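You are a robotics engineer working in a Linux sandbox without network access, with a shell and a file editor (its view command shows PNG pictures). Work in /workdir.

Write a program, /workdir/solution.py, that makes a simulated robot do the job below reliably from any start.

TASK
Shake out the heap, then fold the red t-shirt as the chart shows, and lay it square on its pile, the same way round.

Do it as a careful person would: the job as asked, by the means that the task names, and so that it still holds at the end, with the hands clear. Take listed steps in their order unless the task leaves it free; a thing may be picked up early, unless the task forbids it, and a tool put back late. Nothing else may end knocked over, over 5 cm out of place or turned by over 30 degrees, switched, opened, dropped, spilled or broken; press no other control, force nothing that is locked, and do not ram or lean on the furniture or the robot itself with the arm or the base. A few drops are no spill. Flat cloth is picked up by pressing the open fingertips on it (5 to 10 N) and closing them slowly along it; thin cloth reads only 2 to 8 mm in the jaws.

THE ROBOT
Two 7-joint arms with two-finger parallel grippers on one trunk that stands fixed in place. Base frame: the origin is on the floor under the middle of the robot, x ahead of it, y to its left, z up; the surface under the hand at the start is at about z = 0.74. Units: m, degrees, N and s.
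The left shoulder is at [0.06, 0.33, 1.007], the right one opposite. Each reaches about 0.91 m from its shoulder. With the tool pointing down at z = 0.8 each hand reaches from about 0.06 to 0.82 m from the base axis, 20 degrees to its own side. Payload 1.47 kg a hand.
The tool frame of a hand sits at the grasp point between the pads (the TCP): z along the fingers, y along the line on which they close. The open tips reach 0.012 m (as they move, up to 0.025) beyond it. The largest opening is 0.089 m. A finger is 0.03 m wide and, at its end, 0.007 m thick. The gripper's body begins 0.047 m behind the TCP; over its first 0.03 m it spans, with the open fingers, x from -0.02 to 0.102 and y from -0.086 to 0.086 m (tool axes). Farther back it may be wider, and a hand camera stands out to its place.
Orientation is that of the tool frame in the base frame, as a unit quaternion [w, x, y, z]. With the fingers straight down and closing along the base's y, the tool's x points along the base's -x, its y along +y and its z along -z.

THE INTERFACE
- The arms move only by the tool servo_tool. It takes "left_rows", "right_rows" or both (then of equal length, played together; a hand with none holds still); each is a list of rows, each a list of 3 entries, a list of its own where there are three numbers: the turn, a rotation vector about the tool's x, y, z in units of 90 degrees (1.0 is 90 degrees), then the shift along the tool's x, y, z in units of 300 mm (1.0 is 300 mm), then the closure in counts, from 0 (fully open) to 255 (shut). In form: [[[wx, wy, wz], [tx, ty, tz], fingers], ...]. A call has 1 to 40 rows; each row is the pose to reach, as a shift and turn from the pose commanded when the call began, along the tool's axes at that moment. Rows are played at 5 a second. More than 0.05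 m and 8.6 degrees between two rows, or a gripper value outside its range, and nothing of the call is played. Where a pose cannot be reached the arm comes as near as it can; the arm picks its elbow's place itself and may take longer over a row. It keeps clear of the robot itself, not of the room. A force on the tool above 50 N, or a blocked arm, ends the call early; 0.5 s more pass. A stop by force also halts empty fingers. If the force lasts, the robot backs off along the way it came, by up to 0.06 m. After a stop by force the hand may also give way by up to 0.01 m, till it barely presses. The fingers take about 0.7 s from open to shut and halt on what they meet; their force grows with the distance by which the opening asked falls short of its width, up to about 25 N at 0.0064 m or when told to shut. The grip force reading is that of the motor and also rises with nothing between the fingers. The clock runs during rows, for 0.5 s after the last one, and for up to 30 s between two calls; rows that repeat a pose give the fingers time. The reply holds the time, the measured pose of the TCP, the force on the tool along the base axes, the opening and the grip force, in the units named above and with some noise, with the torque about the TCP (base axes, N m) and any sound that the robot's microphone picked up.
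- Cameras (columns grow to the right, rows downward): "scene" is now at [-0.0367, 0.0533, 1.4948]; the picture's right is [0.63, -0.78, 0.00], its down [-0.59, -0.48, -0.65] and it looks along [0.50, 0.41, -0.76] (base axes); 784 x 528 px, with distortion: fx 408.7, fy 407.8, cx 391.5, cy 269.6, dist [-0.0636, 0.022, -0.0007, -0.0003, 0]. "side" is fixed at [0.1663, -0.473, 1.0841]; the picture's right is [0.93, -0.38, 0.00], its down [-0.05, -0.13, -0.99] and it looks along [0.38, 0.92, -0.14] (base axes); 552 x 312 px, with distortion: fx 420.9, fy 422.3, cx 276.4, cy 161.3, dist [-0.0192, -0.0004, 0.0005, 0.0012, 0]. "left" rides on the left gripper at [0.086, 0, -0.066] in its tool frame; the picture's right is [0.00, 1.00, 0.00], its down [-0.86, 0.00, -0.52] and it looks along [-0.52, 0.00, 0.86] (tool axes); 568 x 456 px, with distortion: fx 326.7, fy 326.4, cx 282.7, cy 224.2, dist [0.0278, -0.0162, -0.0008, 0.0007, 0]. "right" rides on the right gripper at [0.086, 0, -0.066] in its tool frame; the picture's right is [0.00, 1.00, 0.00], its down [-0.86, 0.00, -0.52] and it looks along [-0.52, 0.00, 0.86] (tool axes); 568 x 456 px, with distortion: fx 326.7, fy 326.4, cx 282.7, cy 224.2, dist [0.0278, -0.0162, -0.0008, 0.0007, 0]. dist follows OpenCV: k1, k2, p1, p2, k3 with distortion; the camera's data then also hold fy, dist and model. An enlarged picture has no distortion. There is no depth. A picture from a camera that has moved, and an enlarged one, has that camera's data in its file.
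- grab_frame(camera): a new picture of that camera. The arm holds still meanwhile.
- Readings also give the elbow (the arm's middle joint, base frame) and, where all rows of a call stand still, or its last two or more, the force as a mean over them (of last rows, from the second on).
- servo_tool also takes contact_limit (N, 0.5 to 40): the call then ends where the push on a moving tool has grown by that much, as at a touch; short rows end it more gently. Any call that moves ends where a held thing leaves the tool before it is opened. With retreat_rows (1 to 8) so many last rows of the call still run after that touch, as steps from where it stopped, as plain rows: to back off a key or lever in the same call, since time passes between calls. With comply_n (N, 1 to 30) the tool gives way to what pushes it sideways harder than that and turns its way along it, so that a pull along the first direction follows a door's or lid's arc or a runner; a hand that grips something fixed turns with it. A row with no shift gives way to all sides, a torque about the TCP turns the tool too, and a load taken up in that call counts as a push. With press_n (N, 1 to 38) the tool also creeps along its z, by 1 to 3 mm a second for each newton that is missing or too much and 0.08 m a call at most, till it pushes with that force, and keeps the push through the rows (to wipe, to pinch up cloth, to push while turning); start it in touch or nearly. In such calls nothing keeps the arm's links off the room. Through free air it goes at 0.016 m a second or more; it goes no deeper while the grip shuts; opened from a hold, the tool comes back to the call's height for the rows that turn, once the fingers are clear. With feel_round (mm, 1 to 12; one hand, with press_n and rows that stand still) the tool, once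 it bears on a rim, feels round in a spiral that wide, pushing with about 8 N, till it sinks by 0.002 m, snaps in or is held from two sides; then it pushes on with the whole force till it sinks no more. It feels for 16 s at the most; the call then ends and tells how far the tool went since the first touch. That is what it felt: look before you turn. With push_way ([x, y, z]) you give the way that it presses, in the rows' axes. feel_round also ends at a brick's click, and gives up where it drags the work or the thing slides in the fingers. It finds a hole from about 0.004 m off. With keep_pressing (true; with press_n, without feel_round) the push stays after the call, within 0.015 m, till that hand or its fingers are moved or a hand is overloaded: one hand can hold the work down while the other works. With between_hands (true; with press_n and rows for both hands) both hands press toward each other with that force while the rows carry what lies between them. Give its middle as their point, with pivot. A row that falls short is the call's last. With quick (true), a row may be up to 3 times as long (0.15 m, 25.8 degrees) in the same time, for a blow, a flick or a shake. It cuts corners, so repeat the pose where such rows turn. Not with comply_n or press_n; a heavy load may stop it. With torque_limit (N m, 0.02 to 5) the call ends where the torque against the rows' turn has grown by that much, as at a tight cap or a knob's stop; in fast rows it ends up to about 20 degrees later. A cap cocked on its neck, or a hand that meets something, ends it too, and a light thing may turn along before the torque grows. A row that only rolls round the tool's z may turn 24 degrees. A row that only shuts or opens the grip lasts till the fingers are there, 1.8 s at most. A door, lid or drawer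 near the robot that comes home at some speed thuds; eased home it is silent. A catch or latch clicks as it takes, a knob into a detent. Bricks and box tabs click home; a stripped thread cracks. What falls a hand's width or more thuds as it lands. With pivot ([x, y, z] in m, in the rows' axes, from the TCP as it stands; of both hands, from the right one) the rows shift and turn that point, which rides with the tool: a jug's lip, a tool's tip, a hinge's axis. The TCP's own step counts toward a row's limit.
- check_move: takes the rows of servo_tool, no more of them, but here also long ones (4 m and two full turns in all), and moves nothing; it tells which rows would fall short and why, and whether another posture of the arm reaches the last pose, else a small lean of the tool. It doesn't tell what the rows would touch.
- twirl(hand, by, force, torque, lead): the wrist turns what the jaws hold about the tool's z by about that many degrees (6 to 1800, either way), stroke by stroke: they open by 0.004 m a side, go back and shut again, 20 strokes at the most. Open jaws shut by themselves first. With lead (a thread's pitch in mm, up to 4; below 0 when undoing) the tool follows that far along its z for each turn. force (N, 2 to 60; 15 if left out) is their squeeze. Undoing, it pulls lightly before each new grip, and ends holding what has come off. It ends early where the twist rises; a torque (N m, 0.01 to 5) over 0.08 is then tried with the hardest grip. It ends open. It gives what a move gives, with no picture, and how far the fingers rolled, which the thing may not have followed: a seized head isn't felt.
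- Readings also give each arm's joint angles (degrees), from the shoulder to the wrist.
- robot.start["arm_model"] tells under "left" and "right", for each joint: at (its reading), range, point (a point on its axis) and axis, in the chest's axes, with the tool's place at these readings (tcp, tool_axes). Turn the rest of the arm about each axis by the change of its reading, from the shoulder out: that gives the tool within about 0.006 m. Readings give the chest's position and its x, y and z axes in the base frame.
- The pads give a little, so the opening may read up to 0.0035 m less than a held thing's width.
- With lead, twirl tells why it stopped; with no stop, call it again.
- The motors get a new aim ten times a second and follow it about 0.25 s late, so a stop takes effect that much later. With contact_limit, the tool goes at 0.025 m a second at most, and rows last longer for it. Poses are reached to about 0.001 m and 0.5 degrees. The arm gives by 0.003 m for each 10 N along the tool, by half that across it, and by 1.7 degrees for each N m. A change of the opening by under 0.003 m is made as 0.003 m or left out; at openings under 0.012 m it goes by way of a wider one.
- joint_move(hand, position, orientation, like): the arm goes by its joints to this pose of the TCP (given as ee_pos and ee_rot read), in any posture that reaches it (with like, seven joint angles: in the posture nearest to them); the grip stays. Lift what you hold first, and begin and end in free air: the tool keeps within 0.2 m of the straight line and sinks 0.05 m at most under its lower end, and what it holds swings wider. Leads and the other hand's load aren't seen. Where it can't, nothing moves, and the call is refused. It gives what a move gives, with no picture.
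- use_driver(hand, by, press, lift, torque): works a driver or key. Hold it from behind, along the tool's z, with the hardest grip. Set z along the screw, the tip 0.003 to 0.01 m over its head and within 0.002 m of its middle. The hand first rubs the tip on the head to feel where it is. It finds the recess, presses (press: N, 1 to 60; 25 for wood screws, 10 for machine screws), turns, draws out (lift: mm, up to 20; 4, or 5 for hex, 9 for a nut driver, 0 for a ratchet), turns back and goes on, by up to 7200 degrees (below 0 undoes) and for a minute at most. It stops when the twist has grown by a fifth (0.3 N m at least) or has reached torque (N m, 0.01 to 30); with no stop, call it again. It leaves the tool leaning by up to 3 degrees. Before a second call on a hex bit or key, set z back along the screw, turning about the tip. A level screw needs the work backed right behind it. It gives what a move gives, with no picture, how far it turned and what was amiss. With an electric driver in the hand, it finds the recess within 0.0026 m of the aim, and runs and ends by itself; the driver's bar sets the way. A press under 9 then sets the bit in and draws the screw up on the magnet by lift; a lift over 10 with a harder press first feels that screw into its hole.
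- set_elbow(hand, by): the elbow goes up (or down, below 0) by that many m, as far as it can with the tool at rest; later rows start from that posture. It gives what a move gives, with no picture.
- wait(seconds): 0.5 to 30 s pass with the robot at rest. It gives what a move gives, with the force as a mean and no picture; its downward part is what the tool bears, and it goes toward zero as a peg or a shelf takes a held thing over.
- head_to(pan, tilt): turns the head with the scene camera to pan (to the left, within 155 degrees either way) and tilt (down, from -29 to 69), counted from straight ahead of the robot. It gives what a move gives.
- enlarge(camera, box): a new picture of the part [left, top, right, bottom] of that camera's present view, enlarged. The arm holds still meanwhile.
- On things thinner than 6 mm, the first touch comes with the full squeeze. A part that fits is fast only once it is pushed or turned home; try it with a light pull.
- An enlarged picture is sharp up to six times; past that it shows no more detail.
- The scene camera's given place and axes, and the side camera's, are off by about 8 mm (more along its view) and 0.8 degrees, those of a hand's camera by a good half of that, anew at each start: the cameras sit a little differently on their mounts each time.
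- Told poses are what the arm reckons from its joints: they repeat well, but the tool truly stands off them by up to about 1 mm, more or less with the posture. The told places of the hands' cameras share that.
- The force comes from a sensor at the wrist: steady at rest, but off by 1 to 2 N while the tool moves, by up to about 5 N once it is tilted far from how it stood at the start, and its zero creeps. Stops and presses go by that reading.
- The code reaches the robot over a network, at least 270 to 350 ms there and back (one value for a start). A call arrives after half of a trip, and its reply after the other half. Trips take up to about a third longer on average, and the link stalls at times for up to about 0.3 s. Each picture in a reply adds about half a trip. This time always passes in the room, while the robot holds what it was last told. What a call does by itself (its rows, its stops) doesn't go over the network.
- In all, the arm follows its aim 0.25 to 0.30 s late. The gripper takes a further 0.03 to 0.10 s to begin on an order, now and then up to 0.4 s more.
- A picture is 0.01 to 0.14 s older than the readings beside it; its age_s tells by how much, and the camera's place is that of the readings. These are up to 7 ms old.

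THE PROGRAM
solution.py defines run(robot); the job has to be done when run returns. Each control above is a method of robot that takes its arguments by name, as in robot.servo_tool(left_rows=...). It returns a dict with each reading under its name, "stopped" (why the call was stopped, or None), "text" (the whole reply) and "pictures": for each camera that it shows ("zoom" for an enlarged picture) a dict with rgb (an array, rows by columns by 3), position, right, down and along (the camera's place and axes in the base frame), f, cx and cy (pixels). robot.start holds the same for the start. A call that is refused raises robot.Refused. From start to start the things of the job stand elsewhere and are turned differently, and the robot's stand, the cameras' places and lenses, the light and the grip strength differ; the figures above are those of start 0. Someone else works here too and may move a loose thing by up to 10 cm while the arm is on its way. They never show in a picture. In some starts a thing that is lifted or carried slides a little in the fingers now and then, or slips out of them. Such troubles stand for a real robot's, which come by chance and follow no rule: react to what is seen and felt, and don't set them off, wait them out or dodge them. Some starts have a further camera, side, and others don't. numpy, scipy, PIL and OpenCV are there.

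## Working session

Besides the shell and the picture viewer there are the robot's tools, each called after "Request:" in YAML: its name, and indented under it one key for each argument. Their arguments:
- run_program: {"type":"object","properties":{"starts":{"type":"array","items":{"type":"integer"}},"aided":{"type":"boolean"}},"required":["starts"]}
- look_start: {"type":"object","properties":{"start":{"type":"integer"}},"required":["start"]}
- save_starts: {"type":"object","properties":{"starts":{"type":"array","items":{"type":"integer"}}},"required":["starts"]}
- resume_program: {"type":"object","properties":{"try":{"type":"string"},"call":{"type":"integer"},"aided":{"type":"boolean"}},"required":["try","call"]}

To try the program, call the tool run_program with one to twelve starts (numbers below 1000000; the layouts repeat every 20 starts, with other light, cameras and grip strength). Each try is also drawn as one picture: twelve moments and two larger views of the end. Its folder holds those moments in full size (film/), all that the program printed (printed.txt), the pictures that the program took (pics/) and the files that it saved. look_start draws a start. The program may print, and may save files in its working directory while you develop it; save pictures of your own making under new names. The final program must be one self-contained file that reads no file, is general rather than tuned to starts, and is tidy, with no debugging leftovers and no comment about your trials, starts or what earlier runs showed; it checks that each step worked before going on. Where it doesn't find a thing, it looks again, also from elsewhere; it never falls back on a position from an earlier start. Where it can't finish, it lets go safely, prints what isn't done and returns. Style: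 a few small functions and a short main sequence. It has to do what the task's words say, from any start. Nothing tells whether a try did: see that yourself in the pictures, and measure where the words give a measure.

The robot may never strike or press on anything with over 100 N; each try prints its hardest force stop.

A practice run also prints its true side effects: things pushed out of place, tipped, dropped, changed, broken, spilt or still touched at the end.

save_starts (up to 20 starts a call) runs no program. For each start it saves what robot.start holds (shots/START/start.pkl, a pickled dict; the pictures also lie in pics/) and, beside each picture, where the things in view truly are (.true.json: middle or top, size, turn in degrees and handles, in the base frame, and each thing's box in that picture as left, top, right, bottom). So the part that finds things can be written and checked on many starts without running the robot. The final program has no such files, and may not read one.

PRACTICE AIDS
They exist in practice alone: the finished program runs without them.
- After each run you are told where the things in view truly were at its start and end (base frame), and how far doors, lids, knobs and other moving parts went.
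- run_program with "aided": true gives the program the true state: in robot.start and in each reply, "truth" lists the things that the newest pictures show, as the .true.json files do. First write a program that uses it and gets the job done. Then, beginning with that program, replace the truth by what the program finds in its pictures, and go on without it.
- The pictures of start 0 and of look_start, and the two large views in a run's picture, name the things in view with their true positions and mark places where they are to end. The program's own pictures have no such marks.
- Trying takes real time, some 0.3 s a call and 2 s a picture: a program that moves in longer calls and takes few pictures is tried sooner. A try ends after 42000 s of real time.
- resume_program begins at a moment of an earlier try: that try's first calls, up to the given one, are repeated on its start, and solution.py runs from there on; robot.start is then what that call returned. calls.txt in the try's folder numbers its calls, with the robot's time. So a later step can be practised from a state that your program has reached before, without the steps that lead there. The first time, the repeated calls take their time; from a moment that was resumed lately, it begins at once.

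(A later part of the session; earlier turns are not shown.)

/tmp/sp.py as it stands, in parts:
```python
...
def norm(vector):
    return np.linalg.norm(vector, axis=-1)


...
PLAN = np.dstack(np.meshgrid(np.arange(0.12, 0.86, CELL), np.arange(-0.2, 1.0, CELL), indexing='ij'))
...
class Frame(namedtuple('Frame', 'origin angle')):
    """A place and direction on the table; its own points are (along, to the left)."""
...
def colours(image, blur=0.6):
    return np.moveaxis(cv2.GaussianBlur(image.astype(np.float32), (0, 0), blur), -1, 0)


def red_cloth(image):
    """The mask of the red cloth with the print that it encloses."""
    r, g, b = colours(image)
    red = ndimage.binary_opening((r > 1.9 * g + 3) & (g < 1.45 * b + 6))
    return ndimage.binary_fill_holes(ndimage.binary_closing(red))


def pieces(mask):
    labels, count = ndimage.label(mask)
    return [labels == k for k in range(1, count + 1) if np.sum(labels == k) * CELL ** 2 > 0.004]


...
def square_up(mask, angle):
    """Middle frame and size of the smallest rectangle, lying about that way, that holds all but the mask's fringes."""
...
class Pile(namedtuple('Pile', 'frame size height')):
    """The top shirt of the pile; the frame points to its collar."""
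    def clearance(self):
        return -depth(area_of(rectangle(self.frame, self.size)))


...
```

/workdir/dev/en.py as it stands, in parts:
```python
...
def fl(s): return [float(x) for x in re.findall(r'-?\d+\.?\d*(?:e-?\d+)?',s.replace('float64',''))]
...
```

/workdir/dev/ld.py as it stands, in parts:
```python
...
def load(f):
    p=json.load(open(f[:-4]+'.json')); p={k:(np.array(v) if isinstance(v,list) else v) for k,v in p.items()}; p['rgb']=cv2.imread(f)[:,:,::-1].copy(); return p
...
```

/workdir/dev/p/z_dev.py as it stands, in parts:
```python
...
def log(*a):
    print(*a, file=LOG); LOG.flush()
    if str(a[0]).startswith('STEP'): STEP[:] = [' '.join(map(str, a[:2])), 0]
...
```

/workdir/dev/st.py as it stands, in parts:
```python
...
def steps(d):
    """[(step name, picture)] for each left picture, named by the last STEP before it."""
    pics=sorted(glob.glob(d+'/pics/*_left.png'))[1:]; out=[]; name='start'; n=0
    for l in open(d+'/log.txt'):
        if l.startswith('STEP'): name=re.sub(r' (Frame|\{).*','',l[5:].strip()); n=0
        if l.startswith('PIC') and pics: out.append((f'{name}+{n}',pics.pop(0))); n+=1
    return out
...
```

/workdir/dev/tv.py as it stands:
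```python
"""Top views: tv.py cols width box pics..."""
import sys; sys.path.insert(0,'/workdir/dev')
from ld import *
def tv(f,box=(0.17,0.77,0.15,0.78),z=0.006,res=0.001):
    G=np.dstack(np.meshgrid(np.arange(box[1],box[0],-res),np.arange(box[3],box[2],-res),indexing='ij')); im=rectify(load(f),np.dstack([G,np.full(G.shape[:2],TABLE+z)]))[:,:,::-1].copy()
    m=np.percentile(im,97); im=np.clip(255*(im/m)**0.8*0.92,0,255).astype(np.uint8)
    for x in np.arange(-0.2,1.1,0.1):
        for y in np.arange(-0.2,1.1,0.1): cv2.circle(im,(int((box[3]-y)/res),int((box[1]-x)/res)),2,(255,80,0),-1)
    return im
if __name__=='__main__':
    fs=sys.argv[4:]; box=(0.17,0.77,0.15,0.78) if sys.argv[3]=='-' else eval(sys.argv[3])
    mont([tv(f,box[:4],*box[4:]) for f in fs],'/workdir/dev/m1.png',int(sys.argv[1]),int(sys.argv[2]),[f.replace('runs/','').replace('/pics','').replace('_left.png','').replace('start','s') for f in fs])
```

```bash
cd /workdir; cat > dev/hf.py <<'E'
import re,glob,sys,numpy as np
sys.path.insert(0,'dev'); from geo import fk
def seg(a,b,c,d):
    t=np.linspace(0,1,30)[:,None]; return np.linalg.norm((a+(b-a)*t)[:,None]-(c+(d-c)*t),axis=2).min()
for f in sorted(glob.glob('runs/01[5-9]_start*/log.txt')+glob.glob('runs/02*_start*/log.txt')):
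    L=open(f).read().split('\n')
    try: i=next(k for k,l in enumerate(L) if l.startswith('STEP hem fold'))
    except StopIteration: continue
    pl=[l for l in L[:i] if l.startswith('place')][-1]; y=float(re.search(r'0.235, ([\d.]+)',pl)[1])
    j=next((k for k in range(i+1,len(L)) if L[k].startswith(('STEP','SETBACK'))),len(L))
    mv=[l for l in L[i:j] if l.startswith('  t') and '|r' in l and '|l' in l]
    if len(mv)<4: continue
    get=lambda l,h:(np.array(re.search(r'\|'+h+r' \[([^\]]*)\]',l)[1].split(),float),eval(re.search(r'\|'+h+r'.*?q(\[[^\]]*\])',l)[1]))
    p,q=get(mv[1],'r'); w=fk('right',q)[0]
    out=f"{f.split('/')[1]:13s} y{y:.3f} d{np.linalg.norm(p[:2]-[0.06,-0.33]):.3f} wz{w[4][2]:.3f}"
    for l in mv[-2:]:
        (p,q),(pl_,ql)=get(l,'r'),get(l,'l'); R=fk('right',q)[0]; Lf=fk('left',ql)[0]
        base=np.array([0.06,0.33,0.75]),np.array([0.06,0.33,1.007])
        out+=f" | r{p} w{R[4]} j7{R[6]} dbase {min(seg(R[k],R[k+1],*base) for k in (3,5,6)):.3f} dup {min(seg(R[k],R[k+1],Lf[0],Lf[2]) for k in (3,5,6)):.3f}"
    print(out.replace('  ',' '),'STOP' if 'STOP' in ''.join(L[i:j]) else '')
E
python3 dev/hf.py | cut -c1-230
```

```text
015_start60  y0.465 d0.846 wz0.907 | r[0.272 0.393 0.761] w[0.247 0.222 0.982] j7[0.267 0.327 0.92 ] dbase 0.204 dup 0.212 | r[0.252 0.385 0.875] w[0.232 0.212 1.095] j7[0.251 0.317 1.033] dbase 0.191 dup 0.191 
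015_start61  y0.450 d0.827 wz0.927 | r[0.266 0.407 0.762] w[0.247 0.242 0.986] j7[0.264 0.345 0.921] dbase 0.199 dup 0.205 | r[0.247 0.401 0.876] w[0.234 0.234 1.099] j7[0.25 0.339 1.036] dbase 0.190 dup 0.188 
015_start62  y0.480 d0.858 wz0.895 | r[0.278 0.442 0.766] w[0.258 0.261 0.987] j7[0.282 0.369 0.932] dbase 0.209 dup 0.211 | r[0.259 0.434 0.878] w[0.232 0.254 1.098] j7[0.25 0.362 1.041] dbase 0.192 dup 0.187 
015_start63  y0.450 d0.848 wz0.903 | r[0.272 0.389 0.764] w[0.255 0.217 0.986] j7[0.276 0.322 0.925] dbase 0.213 dup 0.220 | r[0.254 0.38 0.878] w[0.233 0.208 1.1 ] j7[0.252 0.313 1.039] dbase 0.192 dup 0.192 
015_start66  y0.485 d0.824 wz0.928 | r[0.266 0.443 0.764] w[0.254 0.27 0.987] j7[0.273 0.375 0.925] dbase 0.202 dup 0.204 | r[0.249 0.437 0.879] w[0.231 0.266 1.101] j7[0.245 0.372 1.039] dbase 0.188 dup 0.179 
015_start67  y0.495 d0.846 wz0.911 | r[0.273 0.445 0.764] w[0.249 0.269 0.984] j7[0.269 0.375 0.925] dbase 0.197 dup 0.199 | r[0.252 0.437 0.875] w[0.233 0.26 1.096] j7[0.25 0.367 1.037] dbase 0.191 dup 0.183 
015_start68  y0.465 d0.826 wz0.936 | r[0.273 0.422 0.762] w[0.249 0.266 0.991] j7[0.269 0.366 0.922] dbase 0.198 dup 0.200 | r[0.254 0.418 0.876] w[0.23 0.263 1.111] j7[0.248 0.365 1.044] dbase 0.191 dup 0.184 
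015_start70  y0.475 d0.841 wz0.916 | r[0.276 0.416 0.762] w[0.252 0.251 0.989] j7[0.273 0.355 0.926] dbase 0.204 dup 0.207 | r[0.256 0.409 0.876] w[0.238 0.24 1.109] j7[0.257 0.344 1.046] dbase 0.200 dup 0.198 
015_start73  y0.500 d0.870 wz0.874 | r[0.273 0.441 0.764] w[0.252 0.263 0.984] j7[0.276 0.368 0.924] dbase 0.202 dup 0.204 | r[0.254 0.432 0.876] w[0.227 0.256 1.095] j7[0.246 0.363 1.037] dbase 0.186 dup 0.181 
015_start75  y0.475 d0.821 wz0.937 | r[0.257 0.399 0.762] w[0.243 0.234 0.986] j7[0.26 0.337 0.921] dbase 0.196 dup 0.203 | r[0.24 0.393 0.876] w[0.23 0.226 1.097] j7[0.244 0.33 1.032] dbase 0.182 dup 0.183 
015_start78  y0.475 d0.859 wz0.894 | r[0.272 0.409 0.764] w[0.246 0.244 0.996] j7[0.268 0.348 0.932] dbase 0.200 dup 0.203 | r[0.253 0.401 0.877] w[0.233 0.234 1.104] j7[0.252 0.338 1.04 ] dbase 0.193 dup 0.193 
015_start79  y0.465 d0.839 wz0.922 | r[0.259 0.383 0.763] w[0.238 0.212 0.989] j7[0.255 0.318 0.929] dbase 0.193 dup 0.203 | r[0.241 0.373 0.877] w[0.225 0.199 1.101] j7[0.24 0.306 1.04 ] dbase 0.177 dup 0.179 
016_start81  y0.450 d0.853 wz0.908 | r[0.291 0.368 0.765] w[0.259 0.199 0.989] j7[0.284 0.303 0.928] dbase 0.224 dup 0.231 | r[0.269 0.358 0.876] w[0.236 0.188 1.094] j7[0.259 0.291 1.031] dbase 0.203 dup 0.203 
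016_start84  y0.450 d0.842 wz0.915 | r[0.277 0.423 0.765] w[0.25 0.262 0.989] j7[0.272 0.363 0.922] dbase 0.201 dup 0.203 | r[0.258 0.418 0.875] w[0.229 0.257 1.107] j7[0.248 0.36 1.042] dbase 0.190 dup 0.186 
016_start85  y0.450 d0.852 wz0.901 | r[0.28 0.396 0.762] w[0.253 0.226 0.99 ] j7[0.275 0.33 0.929] dbase 0.210 dup 0.215 | r[0.258 0.387 0.873] w[0.239 0.216 1.095] j7[0.26 0.321 1.034] dbase 0.201 dup 0.201 
016_start87  y0.495 d0.873 wz0.872 | r[0.281 0.441 0.764] w[0.255 0.26 0.978] j7[0.281 0.366 0.919] dbase 0.206 dup 0.209 | r[0.262 0.443 0.797] w[0.229 0.262 1.008] j7[0.251 0.37 0.954] dbase 0.179 dup 0.180 STOP
016_start88  y0.465 d0.849 wz0.909 | r[0.279 0.413 0.764] w[0.246 0.251 0.991] j7[0.268 0.353 0.925] dbase 0.198 dup 0.201 | r[0.258 0.407 0.877] w[0.23 0.243 1.106] j7[0.251 0.346 1.042] dbase 0.192 dup 0.188 
016_start89  y0.455 d0.843 wz0.912 | r[0.274 0.385 0.763] w[0.251 0.213 0.985] j7[0.271 0.318 0.924] dbase 0.209 dup 0.218 | r[0.255 0.377 0.875] w[0.234 0.204 1.106] j7[0.252 0.311 1.046] dbase 0.193 dup 0.194 
016_start91  y0.465 d0.876 wz0.867 | r[0.285 0.377 0.762] w[0.266 0.207 0.984] j7[0.291 0.311 0.922] dbase 0.229 dup 0.236 | r[0.265 0.367 0.873] w[0.243 0.198 1.092] j7[0.264 0.301 1.028] dbase 0.204 dup 0.205 
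016_start92  y0.460 d0.839 wz0.915 | r[0.447 0.344 0.896] w[0.388 0.178 1.12 ] j7[0.435 0.275 1.06 ] dbase 0.375 dup 0.351 | r[0.279 0.391 0.763] w[0.257 0.219 0.982] j7[0.277 0.324 0.92 ] dbase 0.214 dup 0.222 
016_start94  y0.450 d0.820 wz0.935 | r[0.269 0.394 0.764] w[0.249 0.224 0.987] j7[0.269 0.328 0.923] dbase 0.205 dup 0.212 | r[0.251 0.387 0.877] w[0.236 0.216 1.097] j7[0.254 0.32 1.033] dbase 0.194 dup 0.194 
016_start96  y0.470 d0.841 wz0.918 | r[0.27 0.402 0.762] w[0.242 0.236 0.987] j7[0.262 0.341 0.925] dbase 0.197 dup 0.202 | r[0.251 0.395 0.876] w[0.23 0.228 1.099] j7[0.248 0.333 1.037] dbase 0.188 dup 0.188 
016_start97  y0.470 d0.864 wz0.889 | r[0.283 0.397 0.763] w[0.263 0.227 0.988] j7[0.275 0.333 0.927] dbase 0.213 dup 0.221 | r[0.262 0.388 0.875] w[0.241 0.217 1.101] j7[0.252 0.323 1.039] dbase 0.194 dup 0.194 
016_start98  y0.475 d0.855 wz0.897 | r[0.274 0.425 0.764] w[0.254 0.257 0.983] j7[0.272 0.36 0.918] dbase 0.204 dup 0.208 | r[0.255 0.418 0.877] w[0.24 0.249 1.105] j7[0.257 0.354 1.043] dbase 0.199 dup 0.197 
017_start100 y0.465 d0.889 wz0.860 | r[0.65 0.338 0.765] w[0.494 0.124 0.857] j7[0.592 0.197 0.85 ] dbase 0.466 dup 0.466 | r[0.652 0.339 0.769] w[0.497 0.123 0.863] j7[0.596 0.196 0.858] dbase 0.468 dup 0.466 STOP
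017_start102 y0.480 d0.846 wz0.914 | r[0.267 0.434 0.761] w[0.249 0.269 0.995] j7[0.268 0.374 0.932] dbase 0.197 dup 0.198 | r[0.249 0.44 0.768] w[0.243 0.271 0.994] j7[0.261 0.374 0.929] dbase 0.190 dup 0.192 STOP
017_start103 y0.450 d0.850 wz0.921 | r[0.29 0.359 0.763] w[0.238 0.197 0.987] j7[0.278 0.295 0.924] dbase 0.215 dup 0.220 | r[0.269 0.349 0.875] w[0.229 0.184 1.096] j7[0.264 0.283 1.033] dbase 0.209 dup 0.209 
017_start106 y0.485 d0.880 wz0.859 | r[0.302 0.399 0.761] w[0.278 0.228 0.985] j7[0.298 0.333 0.923] dbase 0.233 dup 0.238 | r[0.281 0.39 0.873] w[0.246 0.221 1.093] j7[0.262 0.327 1.032] dbase 0.203 dup 0.203 
017_start107 y0.490 d0.858 wz0.896 | r[0.287 0.412 0.763] w[0.253 0.246 0.989] j7[0.274 0.35 0.927] dbase 0.206 dup 0.209 | r[0.266 0.404 0.876] w[0.239 0.237 1.098] j7[0.259 0.342 1.036] dbase 0.200 dup 0.197 
017_start109 y0.460 d0.849 wz0.901 | r[0.29 0.386 0.764] w[0.25 0.219 0.982] j7[0.273 0.322 0.918] dbase 0.209 dup 0.217 | r[0.269 0.379 0.877] w[0.236 0.208 1.095] j7[0.259 0.313 1.033] dbase 0.201 dup 0.201 
017_start111 y0.465 d0.871 wz0.878 | r[0.455 0.359 0.896] w[0.382 0.181 1.103] j7[0.433 0.281 1.051] dbase 0.367 dup 0.344 | r[0.277 0.399 0.763] w[0.244 0.233 0.988] j7[0.268 0.337 0.926] dbase 0.201 dup 0.206 
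017_start113 y0.495 d0.859 wz0.891 | r[0.276 0.423 0.763] w[0.254 0.257 0.986] j7[0.271 0.361 0.922] dbase 0.204 dup 0.207 | r[0.258 0.416 0.877] w[0.24 0.249 1.1 ] j7[0.254 0.353 1.035] dbase 0.196 dup 0.195 
017_start114 y0.450 d0.828 wz0.932 | r[0.278 0.368 0.763] w[0.248 0.2  0.987] j7[0.268 0.304 0.925] dbase 0.209 dup 0.219 | r[0.258 0.361 0.876] w[0.227 0.192 1.103] j7[0.247 0.298 1.042] dbase 0.190 dup 0.190 
017_start118 y0.475 d0.842 wz0.912 | r[0.269 0.412 0.761] w[0.252 0.245 0.992] j7[0.275 0.348 0.929] dbase 0.206 dup 0.209 | r[0.25 0.405 0.876] w[0.23 0.239 1.106] j7[0.248 0.343 1.043] dbase 0.190 dup 0.187 
```

```bash
cd /workdir; awk '/^STEP side/{c++} c>=3' runs/017_start111/log.txt | grep -v "^  t[0-9]\|PIC\|truth pile\|depth" | cut -c1-250 | tail -42; cat dev/so.py | head -30; cat dev/en.py
```

```text
STEP side 1 Frame(origin=array([0.226, 0.449]), angle=np.float64(-12.91050091772147)) line 0.086
fold_in [0.118 0.211] [ 0.118 -0.019]
      truth [[0.655, 0.425, 0.745], [0.6, 0.197, 0.75], [0.247, 0.245, 0.773], [0.319, 0.407, 0.779]] neck [0.219, 0.44, 0.742] open 0.73 top 0.782 centre [0.412, 0.375, 0.747] corners [[0.25, 0.225, 0.759], [0.6, 0.197, 0.75], [0.662, 0.451, 0.751],
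   widths 1 [75, 78, 82, 81, 82, 84, 86, 86, 86, 89, 94, 97, 99, 100] ends -0.014 0.433
   widths -1 [145, 216, 214, 193, 180, 165, 167, 167, 167, 166, 165, 166, 166, 163] ends -0.014 0.433
fold_in [0.413 0.101] [0.41  0.061]
      truth [[0.64, 0.396, 0.749], [0.6, 0.197, 0.75], [0.247, 0.245, 0.774], [0.321, 0.407, 0.778]] neck [0.219, 0.44, 0.742] open 0.72 top 0.782 centre [0.412, 0.374, 0.747] corners [[0.25, 0.225, 0.759], [0.6, 0.197, 0.75], [0.656, 0.427, 0.742], 
  jump left 415.1 [ -4. -28. -13. 101.   1.  82. -18.]
   widths 1 [74, 77, 82, 82, 84, 86, 89, 90, 89, 88, 86, 82, 77, 76] ends -0.014 0.429
   widths -1 [145, 216, 214, 193, 180, 165, 166, 167, 166, 166, 165, 165, 165, 163] ends -0.014 0.429
STEP side -1 Frame(origin=array([0.226, 0.449]), angle=np.float64(-12.896873742291033)) line 0.088
fold_in [ 0.118 -0.194] [ 0.118 -0.002]
      truth [[0.639, 0.393, 0.748], [0.541, 0.209, 0.749], [0.296, 0.45, 0.782], [0.332, 0.444, 0.766]] neck [0.222, 0.456, 0.742] open 0.56 top 0.794 centre [0.415, 0.407, 0.75] corners [[0.205, 0.412, 0.742], [0.541, 0.209, 0.749], [0.658, 0.42, 0.
   widths 1 [73, 75, 81, 81, 83, 85, 87, 88, 87, 87, 86, 82, 78, 72] ends -0.012 0.428
   widths -1 [99, 100, 100, 99, 98, 99, 94, 101, 107, 129, 146, 160, 145, 40] ends -0.012 0.428
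fold_in [ 0.358 -0.158] [ 0.406 -0.004]
      truth [[0.654, 0.416, 0.748], [0.636, 0.37, 0.754], [0.302, 0.444, 0.782], [0.338, 0.439, 0.766]] neck [0.228, 0.445, 0.742] open 0.51 top 0.794 centre [0.428, 0.414, 0.749] corners [[0.231, 0.361, 0.746], [0.643, 0.298, 0.742], [0.668, 0.446, 
   widths 1 [74, 76, 81, 82, 82, 83, 85, 86, 87, 86, 86, 83, 80, 77] ends -0.017 0.431
   widths -1 [100, 100, 100, 100, 100, 100, 99, 97, 95, 91, 88, 85, 82, 76] ends -0.017 0.431
STEP hem fold
folded Frame(origin=array([0.442, 0.409]), angle=np.float64(-9.271873363946169)) size [0.437 0.18 ] out [0.01  0.003] fill 0.978
spots [array([0.22 , 0.056]), array([ 0.217, -0.06 ])]
STEP packet
      truth [[0.269, 0.473, 0.757], [0.26, 0.427, 0.744], [0.3, 0.447, 0.752], [0.335, 0.439, 0.763]] neck [0.23, 0.445, 0.742] open 0.27 top 0.787 centre [0.348, 0.424, 0.755] corners [[0.231, 0.359, 0.751], [0.411, 0.314, 0.76], [0.455, 0.499, 0.76
      truth [[0.269, 0.473, 0.757], [0.26, 0.427, 0.744], [0.3, 0.447, 0.752], [0.335, 0.439, 0.763]] neck [0.23, 0.445, 0.742] open 0.27 top 0.787 centre [0.348, 0.424, 0.755] corners [[0.231, 0.359, 0.751], [0.411, 0.314, 0.76], [0.455, 0.499, 0.76
      truth [[0.269, 0.473, 0.757], [0.26, 0.427, 0.744], [0.3, 0.447, 0.752], [0.335, 0.439, 0.763]] neck [0.23, 0.445, 0.742] open 0.27 top 0.787 centre [0.348, 0.424, 0.755] corners [[0.231, 0.359, 0.751], [0.411, 0.314, 0.76], [0.455, 0.499, 0.76
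pile Pile(frame=Frame(origin=array([0.382, 0.06 ]), angle=np.float64(-9.211021423339844)), size=array([0.219, 0.18 ]), height=np.float64(0.053642307937063816)) skew [0.003 0.001]
      truth [[0.269, 0.473, 0.757], [0.26, 0.427, 0.744], [0.3, 0.447, 0.752], [0.335, 0.439, 0.763]] neck [0.23, 0.445, 0.742] open 0.27 top 0.787 centre [0.348, 0.424, 0.755] corners [[0.231, 0.359, 0.751], [0.411, 0.314, 0.76], [0.455, 0.499, 0.76
folded Frame(origin=array([0.335, 0.427]), angle=np.float64(-13.271873363946169)) size [0.213 0.189] out [0.006 0.006] fill 0.967
STEP turn
spots [array([0.107, 0.074]), array([ 0.107, -0.073])]
packet held [0.073 0.001] hang 0.18572152669351766 track Frame(origin=array([0.31 , 0.072]), angle=np.float64(-9.145564314555898))
STEP end
      truth [[0.447, 0.169, 0.776], [0.422, 0.012, 0.794], [0.405, 0.067, 0.795], [0.418, 0.057, 0.811]] neck [0.491, 0.042, 0.791] open 0.31 top 0.829 centre [0.361, 0.068, 0.804] corners [[0.259, -0.011, 0.811], [0.461, -0.039, 0.799], [0.487, 0.14
on pile edges [-0.124 -0.089  0.111  0.102] ball [-0.047 -0.001] out 0.009
      truth [[0.447, 0.169, 0.776], [0.422, 0.012, 0.794], [0.405, 0.067, 0.795], [0.418, 0.057, 0.811]] neck [0.491, 0.042, 0.791] open 0.31 top 0.829 centre [0.361, 0.068, 0.804] corners [[0.259, -0.011, 0.811], [0.461, -0.039, 0.799], [0.487, 0.14
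      truth [[0.447, 0.169, 0.776], [0.422, 0.012, 0.794], [0.405, 0.067, 0.795], [0.418, 0.057, 0.811]] neck [0.491, 0.042, 0.791] open 0.31 top 0.829 centre [0.361, 0.068, 0.804] corners [[0.259, -0.011, 0.811], [0.461, -0.039, 0.799], [0.487, 0.14
"""so.py run...: sticking-out measures on the pile."""
import sys; sys.path.insert(0,'/workdir/dev')
from en import *
r=lambda x:(np.array(x)*1000).round().astype(int).tolist()
for run in sys.argv[1:]:
  for d in sorted(glob.glob(f'runs/{run}_start*'),key=lambda d:int(d.split('start')[1])):
    txt=open(d+'/log.txt').read()
    if 'on pile' not in txt: continue
    S=steps(d); ends=[i for i,(n,f) in enumerate(S) if n=='end+0']
    for k,m in zip(ends,re.finditer('on pile',txt)):
        p=fl(re.findall(r'^pile.*',txt[:m.start()],re.M)[-1]); pile=Pile(Frame(np.array(p[:2]),p[2]),np.array(p[3:5]),p[5])
        image=top(load(S[k][1]),p[5]+0.025,p[6:8]); on=pile.clearance()<0; mask=max(pieces(red_cloth(image)),key=lambda q:np.sum(q&on))
        F,size=square_up(mask,p[2]); own=F.own(border(mask)); sides=own[np.abs(own[:,0])<0.09,1]
        out=[s.max()-np.median(s) for s in (sides[sides>0],-sides[sides<0])]; ball=find_ball(image,mask)
        own=pile.frame.own(border(mask)); sides=own[np.abs(own[:,0])<0.09,1]
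        out2=[s.max()-np.median(s) for s in (sides[sides>0],-sides[sides<0])]
        t=re.findall(r'truth (\[\[.*?\]\]) neck (\[.*?\]).*top (\S+)',txt[:m.start()])
        tt=(r(pile.frame.own(np.array(eval(t[-1][0]))[:2,:2])[:,1]),r(F.own(np.array(eval(t[-1][1]))[:2]))[1],t[-1][2]) if t else ''
        print(run,d.split('start')[1],'turn',round(F.angle-p[2],1),'size',r(size),'out',r(out),r(out2),'edges',r([own[:,0].min(),own[:,0].max(),own[:,1].min(),own[:,1].max()]),'ball',ball is not None and r(F.own(ball)),tt)
"""en.py run [starts]: packet on the table, on the pile (in the pile's true frame) and from the side."""
import sys; sys.path.insert(0,'/workdir/dev')
from st import *
def framed(f,fr,z,half=(0.16,0.14),res=0.0008):
    G=np.dstack(np.meshgrid(np.arange(half[0],-half[0],-res),np.arange(half[1],-half[1],-res),indexing='ij')); W=fr.world(G)
    im=rectify(load(f[0]),np.dstack([W,np.full(W.shape[:2],TABLE+z)]),f[1])[:,:,::-1].copy(); im=np.clip(255*(im/np.percentile(im,97))**0.75*0.95,0,255).astype(np.uint8)
    px=lambda a,b:(int((half[1]-b)/res),int((half[0]-a)/res)); cv2.rectangle(im,px(0.11,0.09),px(-0.11,-0.09),(0,255,0),1); return im
def fl(s): return [float(x) for x in re.findall(r'-?\d+\.?\d*(?:e-?\d+)?',s.replace('float64',''))]
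if __name__=='__main__':
  run=sys.argv[1]; ds=[f'runs/{run}_start{s}' for s in sys.argv[2].split(',')] if len(sys.argv)>2 else sorted(glob.glob(f'runs/{run}_start*'),key=lambda d:int(d.split('start')[1]))
  ims=[];labs=[]
  for d in ds:
    S=steps(d); txt=open(d+'/log.txt').read(); s=d.split('start')[1]
    if 'STEP end' not in txt: continue
    cut=txt.find('STEP',txt.rindex('STEP end')+8); txt=txt[:cut] if cut>0 else txt
    if 'truth' in txt: txt=txt[:txt.rindex('on pile')]
    p=fl(re.findall(r'^pile.*',txt,re.M)[-1]); pk=fl(re.findall(r'^folded.*',txt,re.M)[-1]); k=max(i for i,(n,f) in enumerate(S) if n=='end+0')
    ims+=[framed((S[k-1][1],p[6:8]),Frame(np.array(pk[:2]),pk[2]),0.012),framed((S[k][1],p[6:8]),Frame(np.array(p[:2]),p[2]),p[5]+0.018)]
    side=sorted(glob.glob(d+'/pics/*_side.png')); z=ims[-1]*0
    if len(side)>1:
        P=load(side[-1]); c=project(P,np.r_[p[:2],0.8]).astype(int); im=P['rgb'][:,:,::-1]; cut=cv2.getRectSubPix(np.ascontiguousarray(im),(220,125),tuple(map(float,c))); z[:199]=cv2.resize(cut,(350,199),interpolation=cv2.INTER_CUBIC)
    P=load(sorted(glob.glob(d+'/pics/*_scene.png'))[-1]); c=project(P,np.r_[p[:2],0.8]); cut=cv2.getRectSubPix(np.ascontiguousarray(P['rgb'][:,:,::-1]),(190,109),tuple(map(float,c))); z[199:]=cv2.resize(cut,(350,z.shape[0]-199),interpolation=cv2.INTER_CUBIC)
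    ims.append(z); labs+=[s,s,s]
    t=re.findall(r'truth \[\[.*top (\S+) centre (\[.*?\]) corners (.*)',txt)[-1]; tp=eval(re.findall(r'truth pile (.*)',txt)[-1]); c,yaw=max((q for q in tp),key=lambda q:q[0][2]); F=Frame(np.array(c[:2]),yaw+90)
    print(s,'top',t[0],'centre',(F.own(np.array(eval(t[1])[:2]))*1000).round(),'corners',(F.own(np.array(eval(t[2]))[:,:2])*1000).round().astype(int).tolist(),'packet',pk[3:],'pile err',(F.own(np.array(p[:2]))*1000).round(),round(p[2]-F.angle,1))
  mont(ims,'/workdir/dev/m1.png',6,320,labs)
```

```bash
cd /workdir; awk '/^STEP turn$/{c++} c>=1' runs/017_start111/log.txt | grep -v "truth" | cut -c1-230 | tail -32; python3 dev/en.py 017 100,103,106,107,111,113,114 | cut -c1-220
```

```text
STEP turn
spots [array([0.107, 0.074]), array([ 0.107, -0.073])]
  t483.1 r10961 n12 {'quick': True} |l [0.445 0.477 0.769] e1 F[0.6, 0.3, -0.2] o0.0448 q[-49, 21, 27, 122, -7, 56, 60] |r [0.411 0.335 0.769] e0 F[-0.1, 0.0, 0.4] o0.0448 q[54, 59, 7, 62, 14, 46, -28]
  t485.3 r11015 n2  |l [0.445 0.479 0.754] e2 F[0.4, 0.2, 0.2] o0.0448 q[-49, 23, 26, 122, -8, 54, 60] |r [0.411 0.335 0.755] e1 F[0.0, 0.1, 0.7] o0.0448 q[54, 60, 7, 63, 15, 44, -28]
  t487.5 r11094 n2  |l [0.445 0.478 0.752] e1 F[0.9, 0.4, 0.8] o0.0448 q[-48, 23, 26, 122, -8, 54, 60] |r [0.411 0.335 0.753] e1 F[-0.1, 0.2, 0.7] o0.0448 q[54, 60, 7, 63, 15, 44, -28]
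  t488.9 r11161 n2  |l [0.445 0.479 0.75 ] e1 F[1.1, 0.2, 1.1] o0.0448 q[-48, 24, 26, 122, -8, 54, 60] |r [0.411 0.335 0.75 ] e0 F[-0.1, 0.1, 0.7] o0.0448 q[54, 60, 7, 63, 15, 44, -28]
  t490.2 r11223 n2  |l [0.446 0.478 0.749] e2 F[0.3, -0.2, 3.8] o0.0448 q[-48, 24, 26, 122, -8, 54, 60] |r [0.411 0.335 0.749] e2 F[-0.4, 0.3, 3.0] o0.0448 q[54, 60, 7, 63, 15, 43, -28]
  t492.0 r11330 n4  |l [0.425 0.483 0.753] e3 F[1.6, -0.3, 5.0] o0.0073 q[-50, 20, 26, 126, -7, 53, 58] |r [0.39 0.34 0.75] e1 F[0.3, 0.2, 1.6] o0.0073 q[55, 58, 7, 66, 15, 41, -27]
packet held [0.073 0.001] hang 0.18572152669351766 track Frame(origin=array([0.31 , 0.072]), angle=np.float64(-9.145564314555898))
  t497.2 r11508 n21  |l [0.516 0.114 1.036] e1 F[0.5, 0.0, 0.0] o0.0067 q[-55, 8, 79, 101, 4, 74, 104] |r [ 0.491 -0.033  1.035] e3 F[-0.1, 0.4, 0.1] o0.0073 q[45, 1, -15, 104, 11, 68, -52]
  t500.6 r11660 n12  |l [0.321 0.146 0.832] e1 F[0.3, 0.2, -0.4] o0.0067 q[-29, -38, 57, 157, 55, 58, 68] |r [ 0.299 -0.     0.831] e1 F[0.0, 0.3, 0.3] o0.0073 q[58, -9, -6, 151, 11, 27, -37]
  t502.0 r11701 n2  |l [0.321 0.145 0.827] e1 F[0.9, 0.1, 0.2] o0.0067 q[-30, -38, 58, 157, 56, 58, 67] |r [ 0.299 -0.     0.826] e1 F[-0.1, 0.1, 0.7] o0.0073 q[58, -8, -6, 151, 12, 26, -37]
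  t503.3 r11747 n2  |l [0.321 0.145 0.825] e1 F[0.7, -0.2, 0.3] o0.0067 q[-30, -38, 59, 157, 56, 57, 67] |r [ 0.299 -0.     0.823] e1 F[0.0, 0.1, 0.5] o0.0073 q[58, -7, -6, 151, 12, 26, -38]
  t504.7 r11806 n2  |l [0.321 0.145 0.822] e1 F[0.5, -0.1, 0.6] o0.0067 q[-30, -37, 59, 157, 56, 56, 67] |r [ 0.299 -0.     0.821] e1 F[0.0, 0.2, 0.6] o0.0073 q[58, -7, -6, 151, 12, 25, -38]
  t506.2 r11908 n2  |l [0.321 0.146 0.82 ] e1 F[0.2, -0.5, 0.8] o0.0067 q[-30, -37, 60, 157, 56, 56, 67] |r [0.298 0.    0.819] e1 F[-0.1, 0.5, 0.7] o0.0073 q[58, -7, -6, 151, 13, 24, -38]
  t507.5 r12029 n2  |l [0.321 0.146 0.818] e2 F[0.2, -0.2, 0.5] o0.0067 q[-31, -36, 60, 157, 57, 56, 67] |r [ 0.299 -0.001  0.816] e1 F[-0.1, 0.3, 0.7] o0.0073 q[58, -6, -6, 151, 13, 24, -38]
  t508.9 r12138 n2  |l [0.321 0.146 0.815] e1 F[0.1, 0.3, 1.1] o0.0067 q[-31, -36, 61, 157, 57, 55, 67] |r [ 0.299 -0.001  0.814] e1 F[-0.2, 0.3, 1.1] o0.0073 q[58, -6, -6, 151, 14, 24, -38]
  t510.2 r12225 n2  |l [0.322 0.145 0.813] e1 F[0.4, 0.3, 1.5] o0.0067 q[-31, -35, 61, 157, 57, 54, 66] |r [ 0.299 -0.     0.811] e1 F[0.0, 0.2, 1.5] o0.0073 q[58, -5, -6, 151, 14, 23, -39]
  t511.6 r12315 n2  |l [0.322 0.146 0.812] e2 F[0.3, 0.3, 2.1] o0.0067 q[-31, -35, 61, 157, 57, 54, 66] |r [ 0.299 -0.     0.81 ] e1 F[0.0, 0.3, 1.8] o0.0073 q[58, -5, -6, 152, 14, 23, -39]
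  t513.0 r12374 n2  |l [0.321 0.145 0.81 ] e2 F[0.3, 0.2, 2.8] o0.0067 q[-31, -35, 62, 158, 57, 54, 66] |r [ 0.299 -0.001  0.808] e1 F[0.0, 0.0, 2.3] o0.0073 q[58, -5, -6, 152, 14, 22, -39]
  t516.2 r12475 n9  |l [0.288 0.159 0.876] e2 F[0.7, -0.3, -0.1] o0.04 q[-21, -52, 45, 159, 50, 72, 71] |r [ 0.263 -0.003  0.874] e0 F[0.0, 0.0, 0.2] o0.04 q[57, -19, -1, 152, 8, 36, -30]
STEP end
  t518.5 r12485 n7 {'quick': True} |l [0.393 0.059 1.185] e1 F[-0.1, 0.6, 0.3] o0.0888 q[-18, -37, 44, 108, 15, 76, 24] |r [ 0.399 -0.22   1.07 ] e1 F[-0.2, -0.1, 0.3] o0.0888 q[32, -24, -11, 121, -4, 83, 2]
PIC
on pile edges [-0.124 -0.089  0.111  0.102] ball [-0.047 -0.001] out 0.009
100 top 0.826 centre [-7.  6.] corners [[-106, 93], [-97, -92], [102, -82], [89, 106]] packet [0.206, 0.185, 0.005, 0.007, 0.983] pile err [3. 1.] 1.0
103 top 0.827 centre [-1. -2.] corners [[-95, 88], [-101, -81], [109, -89], [108, 83]] packet [0.203, 0.172, 0.006, 0.002, 0.985] pile err [2. 3.] 0.2
106 top 0.824 centre [-1. -5.] corners [[-97, -77], [104, -100], [108, 85], [-96, 86]] packet [0.205, 0.166, 0.007, 0.003, 0.991] pile err [0. 2.] -0.3
107 top 0.824 centre [-0.  4.] corners [[-102, 89], [-89, -91], [115, -81], [109, 88]] packet [0.211, 0.174, 0.007, 0.003, 0.973] pile err [3. 1.] -1.0
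111 top 0.829 centre [-20.   7.] corners [[-109, -87], [95, -83], [93, 98], [-116, 89]] packet [0.213, 0.189, 0.006, 0.006, 0.967] pile err [2. 2.] -0.2
113 top 0.822 centre [-6.  1.] corners [[-101, 90], [-105, -83], [91, -107], [100, 99]] packet [0.207, 0.179, 0.007, 0.003, 0.988] pile err [ 1. -0.] -0.3
114 top 0.824 centre [-7.  2.] corners [[-105, 85], [-101, -81], [99, -89], [105, 96]] packet [0.211, 0.172, 0.01, 0.003, 0.976] pile err [4. 2.] -0.6
```

View /workdir/dev/m1.png

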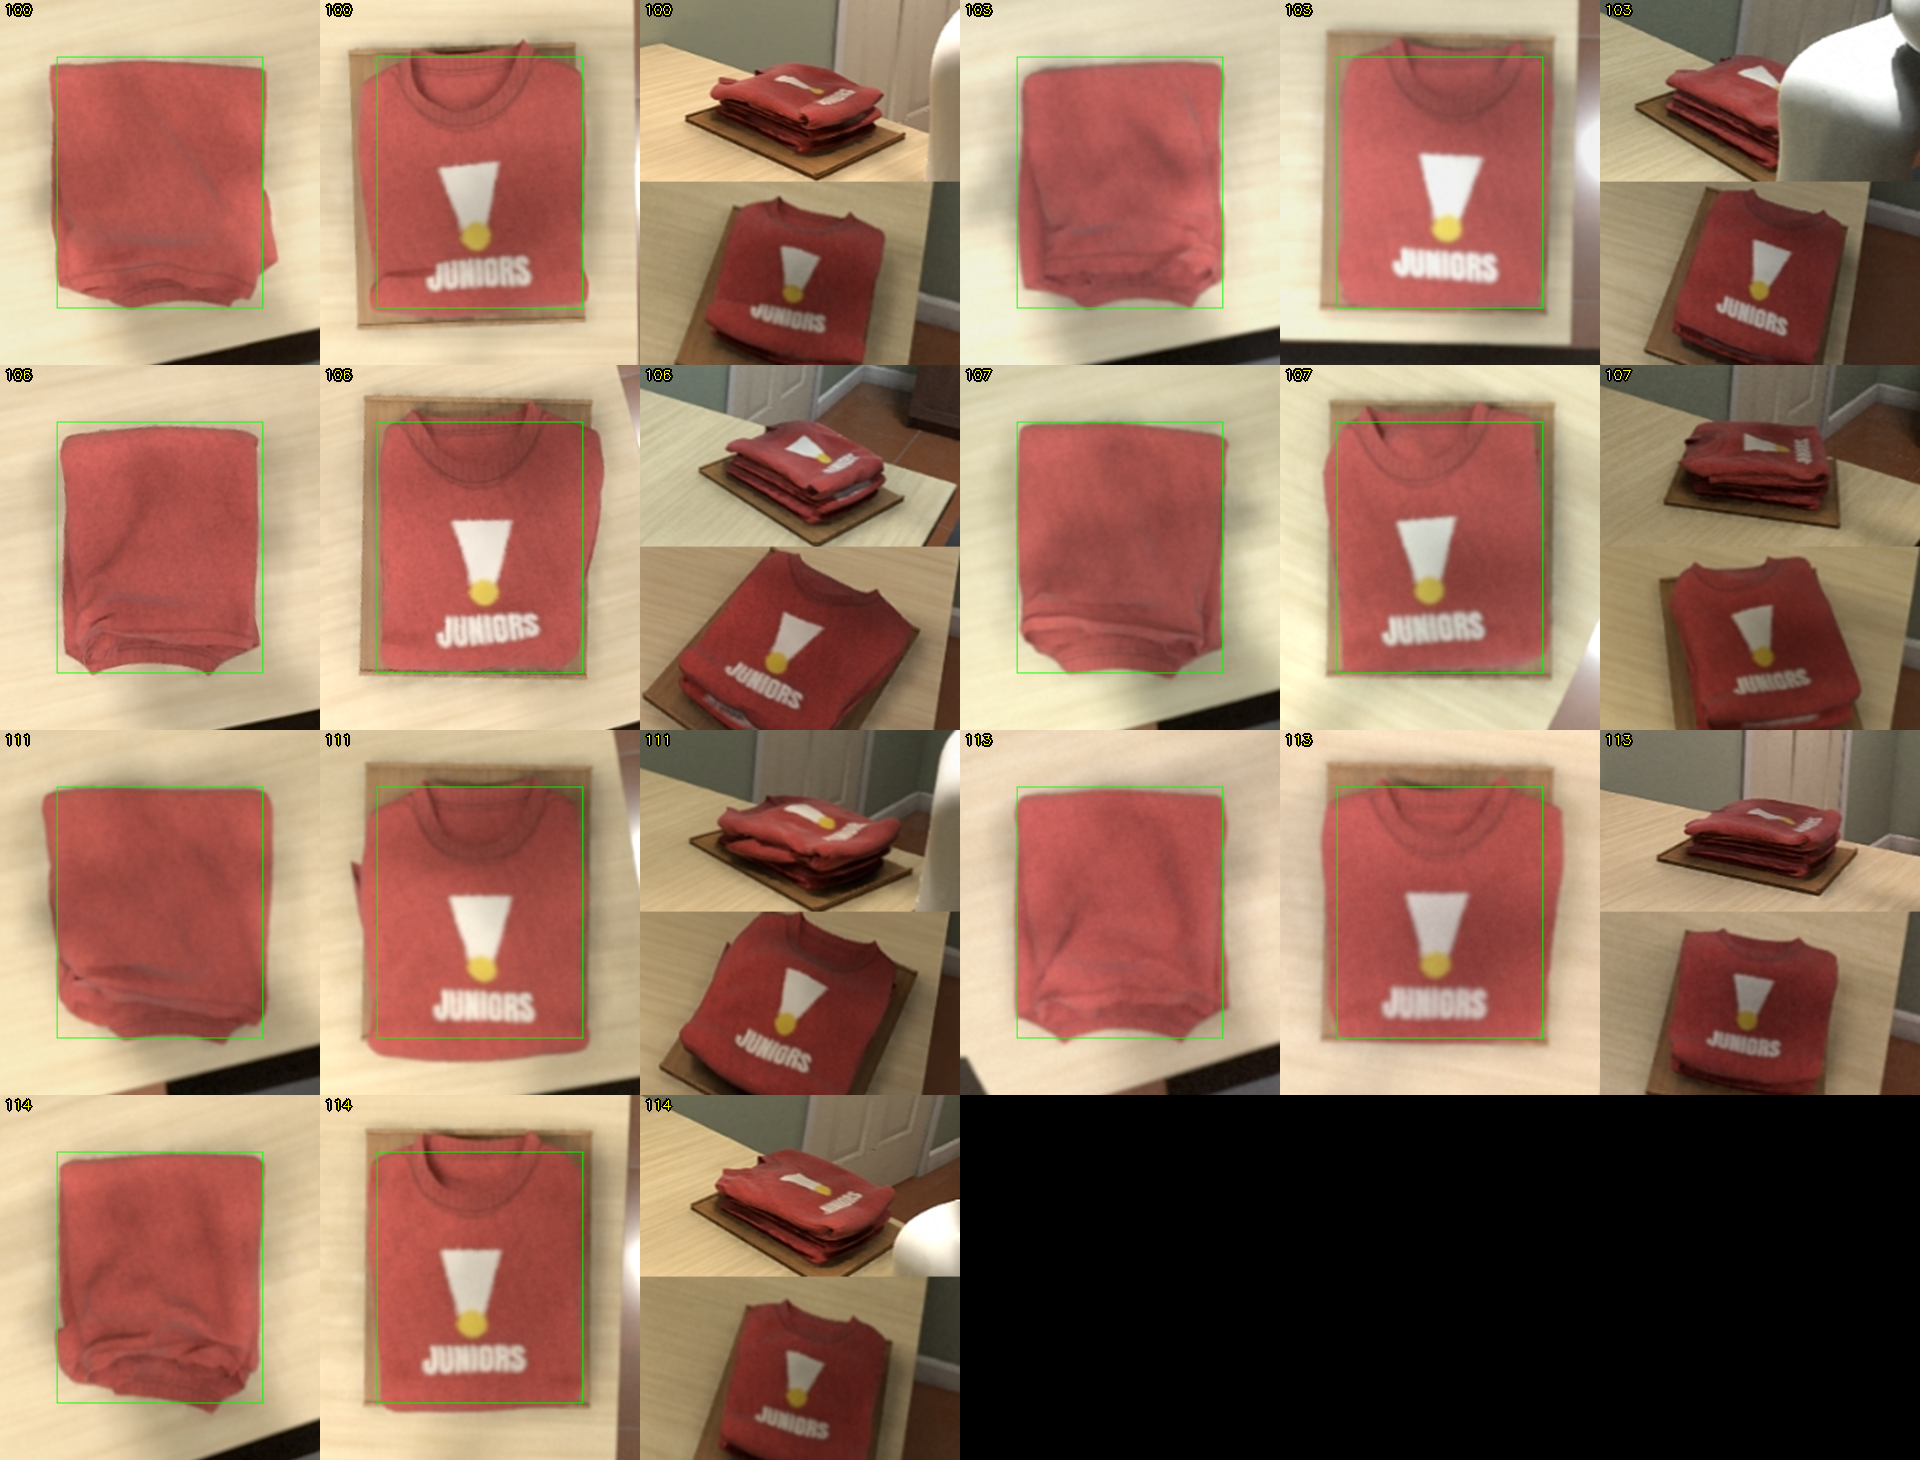

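```bash
cd /workdir; for f in runs/01[567]_start*/log.txt; do echo -n "$(echo $f | cut -d/ -f2) "; grep -E "^fold_in|^STEP side 1|^on pile" $f | sed -E 's/fold_in \[ *([-0-9.]+) +([-0-9.]+) *\] \[ *([-0-9.]+) +([-0-9.]+) *\]/(\1,\2>\4)/; s/STEP side 1.*/|/; s/on pile.*out/out/; s/on pile.*//' | tr '\n' ' ' | sed 's/0\.118,//g'; echo; done | cut -c1-220
```

```text
015_start60 | (0.184>0.008) (0.406,0.097>0.069) (-0.215>0.023) (0.407,-0.103>-0.049)  
015_start61 | (0.168>0.024) (0.381,0.155>0.011) (-0.231>0.033) (0.393,-0.14>-0.012)  
015_start62 | (0.175>0.017) (0.409,0.112>0.054) (-0.219>0.034) (0.358,-0.139>-0.013)  
015_start63 | (0.211>-0.019) (0.411,0.101>0.065) (-0.227>0.039) (0.408,-0.125>-0.027)  
015_start66 | (0.223>-0.031) (0.409,0.125>0.041) (-0.215>0.035) (0.381,-0.123>-0.029)  
015_start67 | (0.224>-0.032) (0.414,0.103>0.063) (-0.215>0.032)  
015_start68 | (0.218>-0.026) (0.409,0.122>0.044) (-0.216>0.038)  
015_start70 | (0.222>-0.03) (0.406,0.111>0.055) (-0.21>0.028) (0.404,-0.098>-0.054)  
015_start73 | (0.218>-0.026) (0.407,0.099>0.067) (-0.216>0.033) (0.407,-0.104>-0.048)  
015_start75 | (0.211>-0.019) (0.408,0.108>0.058) (-0.215>0.035)  
015_start78 | (0.173>0.019) (0.413,0.097>0.069) (-0.223>0.037) (0.383,-0.145>-0.011)  
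015_start79 | (0.178>0.014) (0.392,0.137>0.029) (-0.215>0.026) (0.416,-0.099>-0.053)  
016_start81 | (0.18>0.012) (0.395,0.133>0.029) (0.405,0.091>0.071) (-0.216>0.025) (0.37,-0.136>-0.026) out 0.005 
016_start84 | (0.218>-0.026) (0.154>0.038) (0.407,0.104>0.058) (-0.214>0.022) (-0.164>-0.028) (0.39,-0.154>-0.02) out 0.004 
016_start85 | (0.185>0.007) (0.418,0.086>0.076) (-0.234>0.038) (0.407,-0.101>-0.061) out 0.005 
016_start87 | (0.222>-0.03) (0.409,0.089>0.073) (-0.236>0.041) (0.407,-0.118>-0.044) out 0.005 
016_start88 | (0.169>0.023) (0.406,0.102>0.06) (-0.213>0.024) (0.411,-0.09>-0.072) out 0.005 
016_start89 | (0.183>0.009) (0.413,0.098>0.064) (-0.225>0.023) (0.406,-0.118>-0.044) out 0.001 
016_start91 | (0.214>-0.022) (0.429,0.096>0.066) (-0.218>0.008) (0.389,-0.137>-0.025) out 0.008 
016_start92 | (0.214>-0.022) (0.407,0.09>0.072) (-0.216>0.018) (0.403,-0.102>-0.06) out 0.003 
016_start94 | (0.176>0.016) (0.374,0.146>0.016) (-0.215>0.023) (0.372,-0.135>-0.027) out 0.004 
016_start96 | (0.178>0.014) (0.415,0.098>0.064) (-0.219>0.011) (0.404,-0.121>-0.041) out 0.005 
016_start97 | (0.173>0.019) (0.419,0.095>0.067) (-0.229>0.037) (0.352,-0.161>-0.002) out 0.005 
016_start98 | (0.173>0.019) (0.411,0.102>0.06) (-0.221>0.03) (0.393,-0.114>-0.048) 
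017_start100 | (0.176>0.016) (0.405,0.098>0.064) (-0.205>0.014) (0.369,-0.154>-0.017) | (0.175>0.017) (0.413,0.099>0.063) (-0.202>0.01) (0.379,-0.143>-0.02) out 0.004 
017_start102 | (0.179>0.013) (0.407,0.098>0.064) (-0.218>0.031) (0.407,-0.104>-0.058) out 0.003 
017_start103 | (0.181>0.011) (0.409,0.091>0.071) (-0.185>-0.015) (0.376,-0.138>-0.024) out 0.003 
017_start105 
017_start106 | (0.209>-0.017) (0.42,0.086>0.076) (-0.219>0.002) (0.367,-0.138>-0.024) out 0.006 
017_start107 | (0.187>0.005) (0.399,0.109>0.053) (0.405,0.088>0.074) (-0.221>0.024) (0.403,-0.113>-0.049) out 0.004 
017_start109 | (0.225>-0.033) (0.41,0.089>0.073) (-0.219>0.024) (0.366,-0.133>-0.029) out 0.009 
017_start110 
017_start111 | (0.216>-0.024) (0.415,0.105>0.057) (-0.196>0.006) (0.343,-0.158>-0.004) | (0.211>-0.019) (0.413,0.101>0.061) (-0.194>-0.002) (0.358,-0.158>-0.004) out 0.009 
017_start113 | (0.18>0.012) (0.409,0.095>0.067) (-0.222>0.03) (0.402,-0.116>-0.046) out 0.007 
017_start114 | (0.189>0.003) (0.374,0.145>0.017) (-0.22>0.027) (0.415,-0.095>-0.067) out 0.003 | (0.188>0.004) (0.41,0.09>0.072) (-0.218>0.025) (0.408,-0.104>-0.058) out 0.005 
017_start118 | (0.183>0.009) (0.415,0.099>0.063) (-0.234>0.043) (0.401,-0.122>-0.04) | (0.185>0.007) (0.412,0.103>0.059) (-0.178>-0.014) (0.374,-0.154>-0.018) 
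```

```bash
cd /workdir; cat dev/st.py | head -40; cat > dev/so2.py <<'E'
import sys; sys.path.insert(0,'/workdir/dev')
from en import *
r=lambda x:(np.array(x)*1000).round().astype(int).tolist()
for run in sys.argv[1:]:
  for d in sorted(glob.glob(f'runs/{run}_start*'),key=lambda d:int(d.split('start')[1])):
    txt=open(d+'/log.txt').read()
    if 'on pile' not in txt: continue
    S=steps(d); ends=[i for i,(n,f) in enumerate(S) if n=='end+0']
    for k,m in zip(ends,re.finditer('on pile',txt)):
        p=fl(re.findall(r'^pile.*',txt[:m.start()],re.M)[-1]); pile=Pile(Frame(np.array(p[:2]),p[2]),np.array(p[3:5]),p[5])
        image=top(load(S[k][1]),p[5]+0.025,p[6:8]); on=pile.clearance()<0; mask=max(pieces(red_cloth(image)),key=lambda q:np.sum(q&on))
        R,G,B=colours(image,0.3); raw=(R>1.9*G+3)&(G<1.45*B+6); lab=ndimage.label(raw|mask)[0]; fine=lab==lab[mask][0]
        F,size=square_up(mask,p[2]); res=[]
        for mk in (mask,fine):
            own=F.own(PLAN[mk]); row=[]
            for sg in (1,-1):
                prof=np.array([(own[np.abs(own[:,0]-s)<0.002,1]*sg).max(initial=0) for s in np.arange(-0.09,0.091,0.003)])
                row+=[prof.max()-np.median(prof),(prof-ndimage.grey_opening(prof,17,mode='nearest')).max()]
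            res.append(r([max(row[0],row[2]),max(row[1],row[3])]))
        t=re.findall(r'truth (\[\[.*?\]\]) neck (\[.*?\]).*top (\S+)',txt[:m.start()])
        tt=r(np.abs(F.own(np.array(eval(t[-1][0]))[:,:2])[:,1]).max()-size[1]/2) if t else ''
        print(run,d.split('start')[1],res,'truth corner out',tt)
E
python3 dev/so2.py 014 015 016 017
```

```text
"""st.py run stepA,stepB cols width box [starts]: top views of the left pictures that follow the given STEP marks (index offsets with +n)."""
import sys,re; sys.path.insert(0,'/workdir/dev')
from tv import *
def steps(d):
    """[(step name, picture)] for each left picture, named by the last STEP before it."""
    pics=sorted(glob.glob(d+'/pics/*_left.png'))[1:]; out=[]; name='start'; n=0
    for l in open(d+'/log.txt'):
        if l.startswith('STEP'): name=re.sub(r' (Frame|\{).*','',l[5:].strip()); n=0
        if l.startswith('PIC') and pics: out.append((f'{name}+{n}',pics.pop(0))); n+=1
    return out
if __name__=='__main__':
    run,names,cols,w,box=sys.argv[1:6]; box=(0.17,0.77,0.15,0.78) if box=='-' else eval(box)
    ds=[f'runs/{run}_start{s}' for s in sys.argv[6].split(',')] if len(sys.argv)>6 else sorted(glob.glob(f'runs/{run}_start*'),key=lambda d:int(d.split('start')[1]))
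    ims=[];labs=[]
    for d in ds:
        S=dict(steps(d))
        for n in names.split(','):
            ims.append(tv(S[n],box[:4],*box[4:]) if n in S else np.zeros((int((box[1]-box[0])*1000),int((box[3]-box[2])*1000),3),np.uint8)); labs.append(d.split('start')[1]+' '+n)
    mont(ims,'/workdir/dev/m1.png',int(cols),int(w),labs)Traceback (most recent call last):
  File "/workdir/dev/so2.py", line 10, in <module>
    p=fl(re.findall(r'^pile.*',txt[:m.start()],re.M)[-1]); pile=Pile(Frame(np.array(p[:2]),p[2]),np.array(p[3:5]),p[5])
         ~~~~~~~~~~~~~~~~~~~~~~~~~~~~~~~~~~~~~~~~~~~^^^^
IndexError: list index out of range
```

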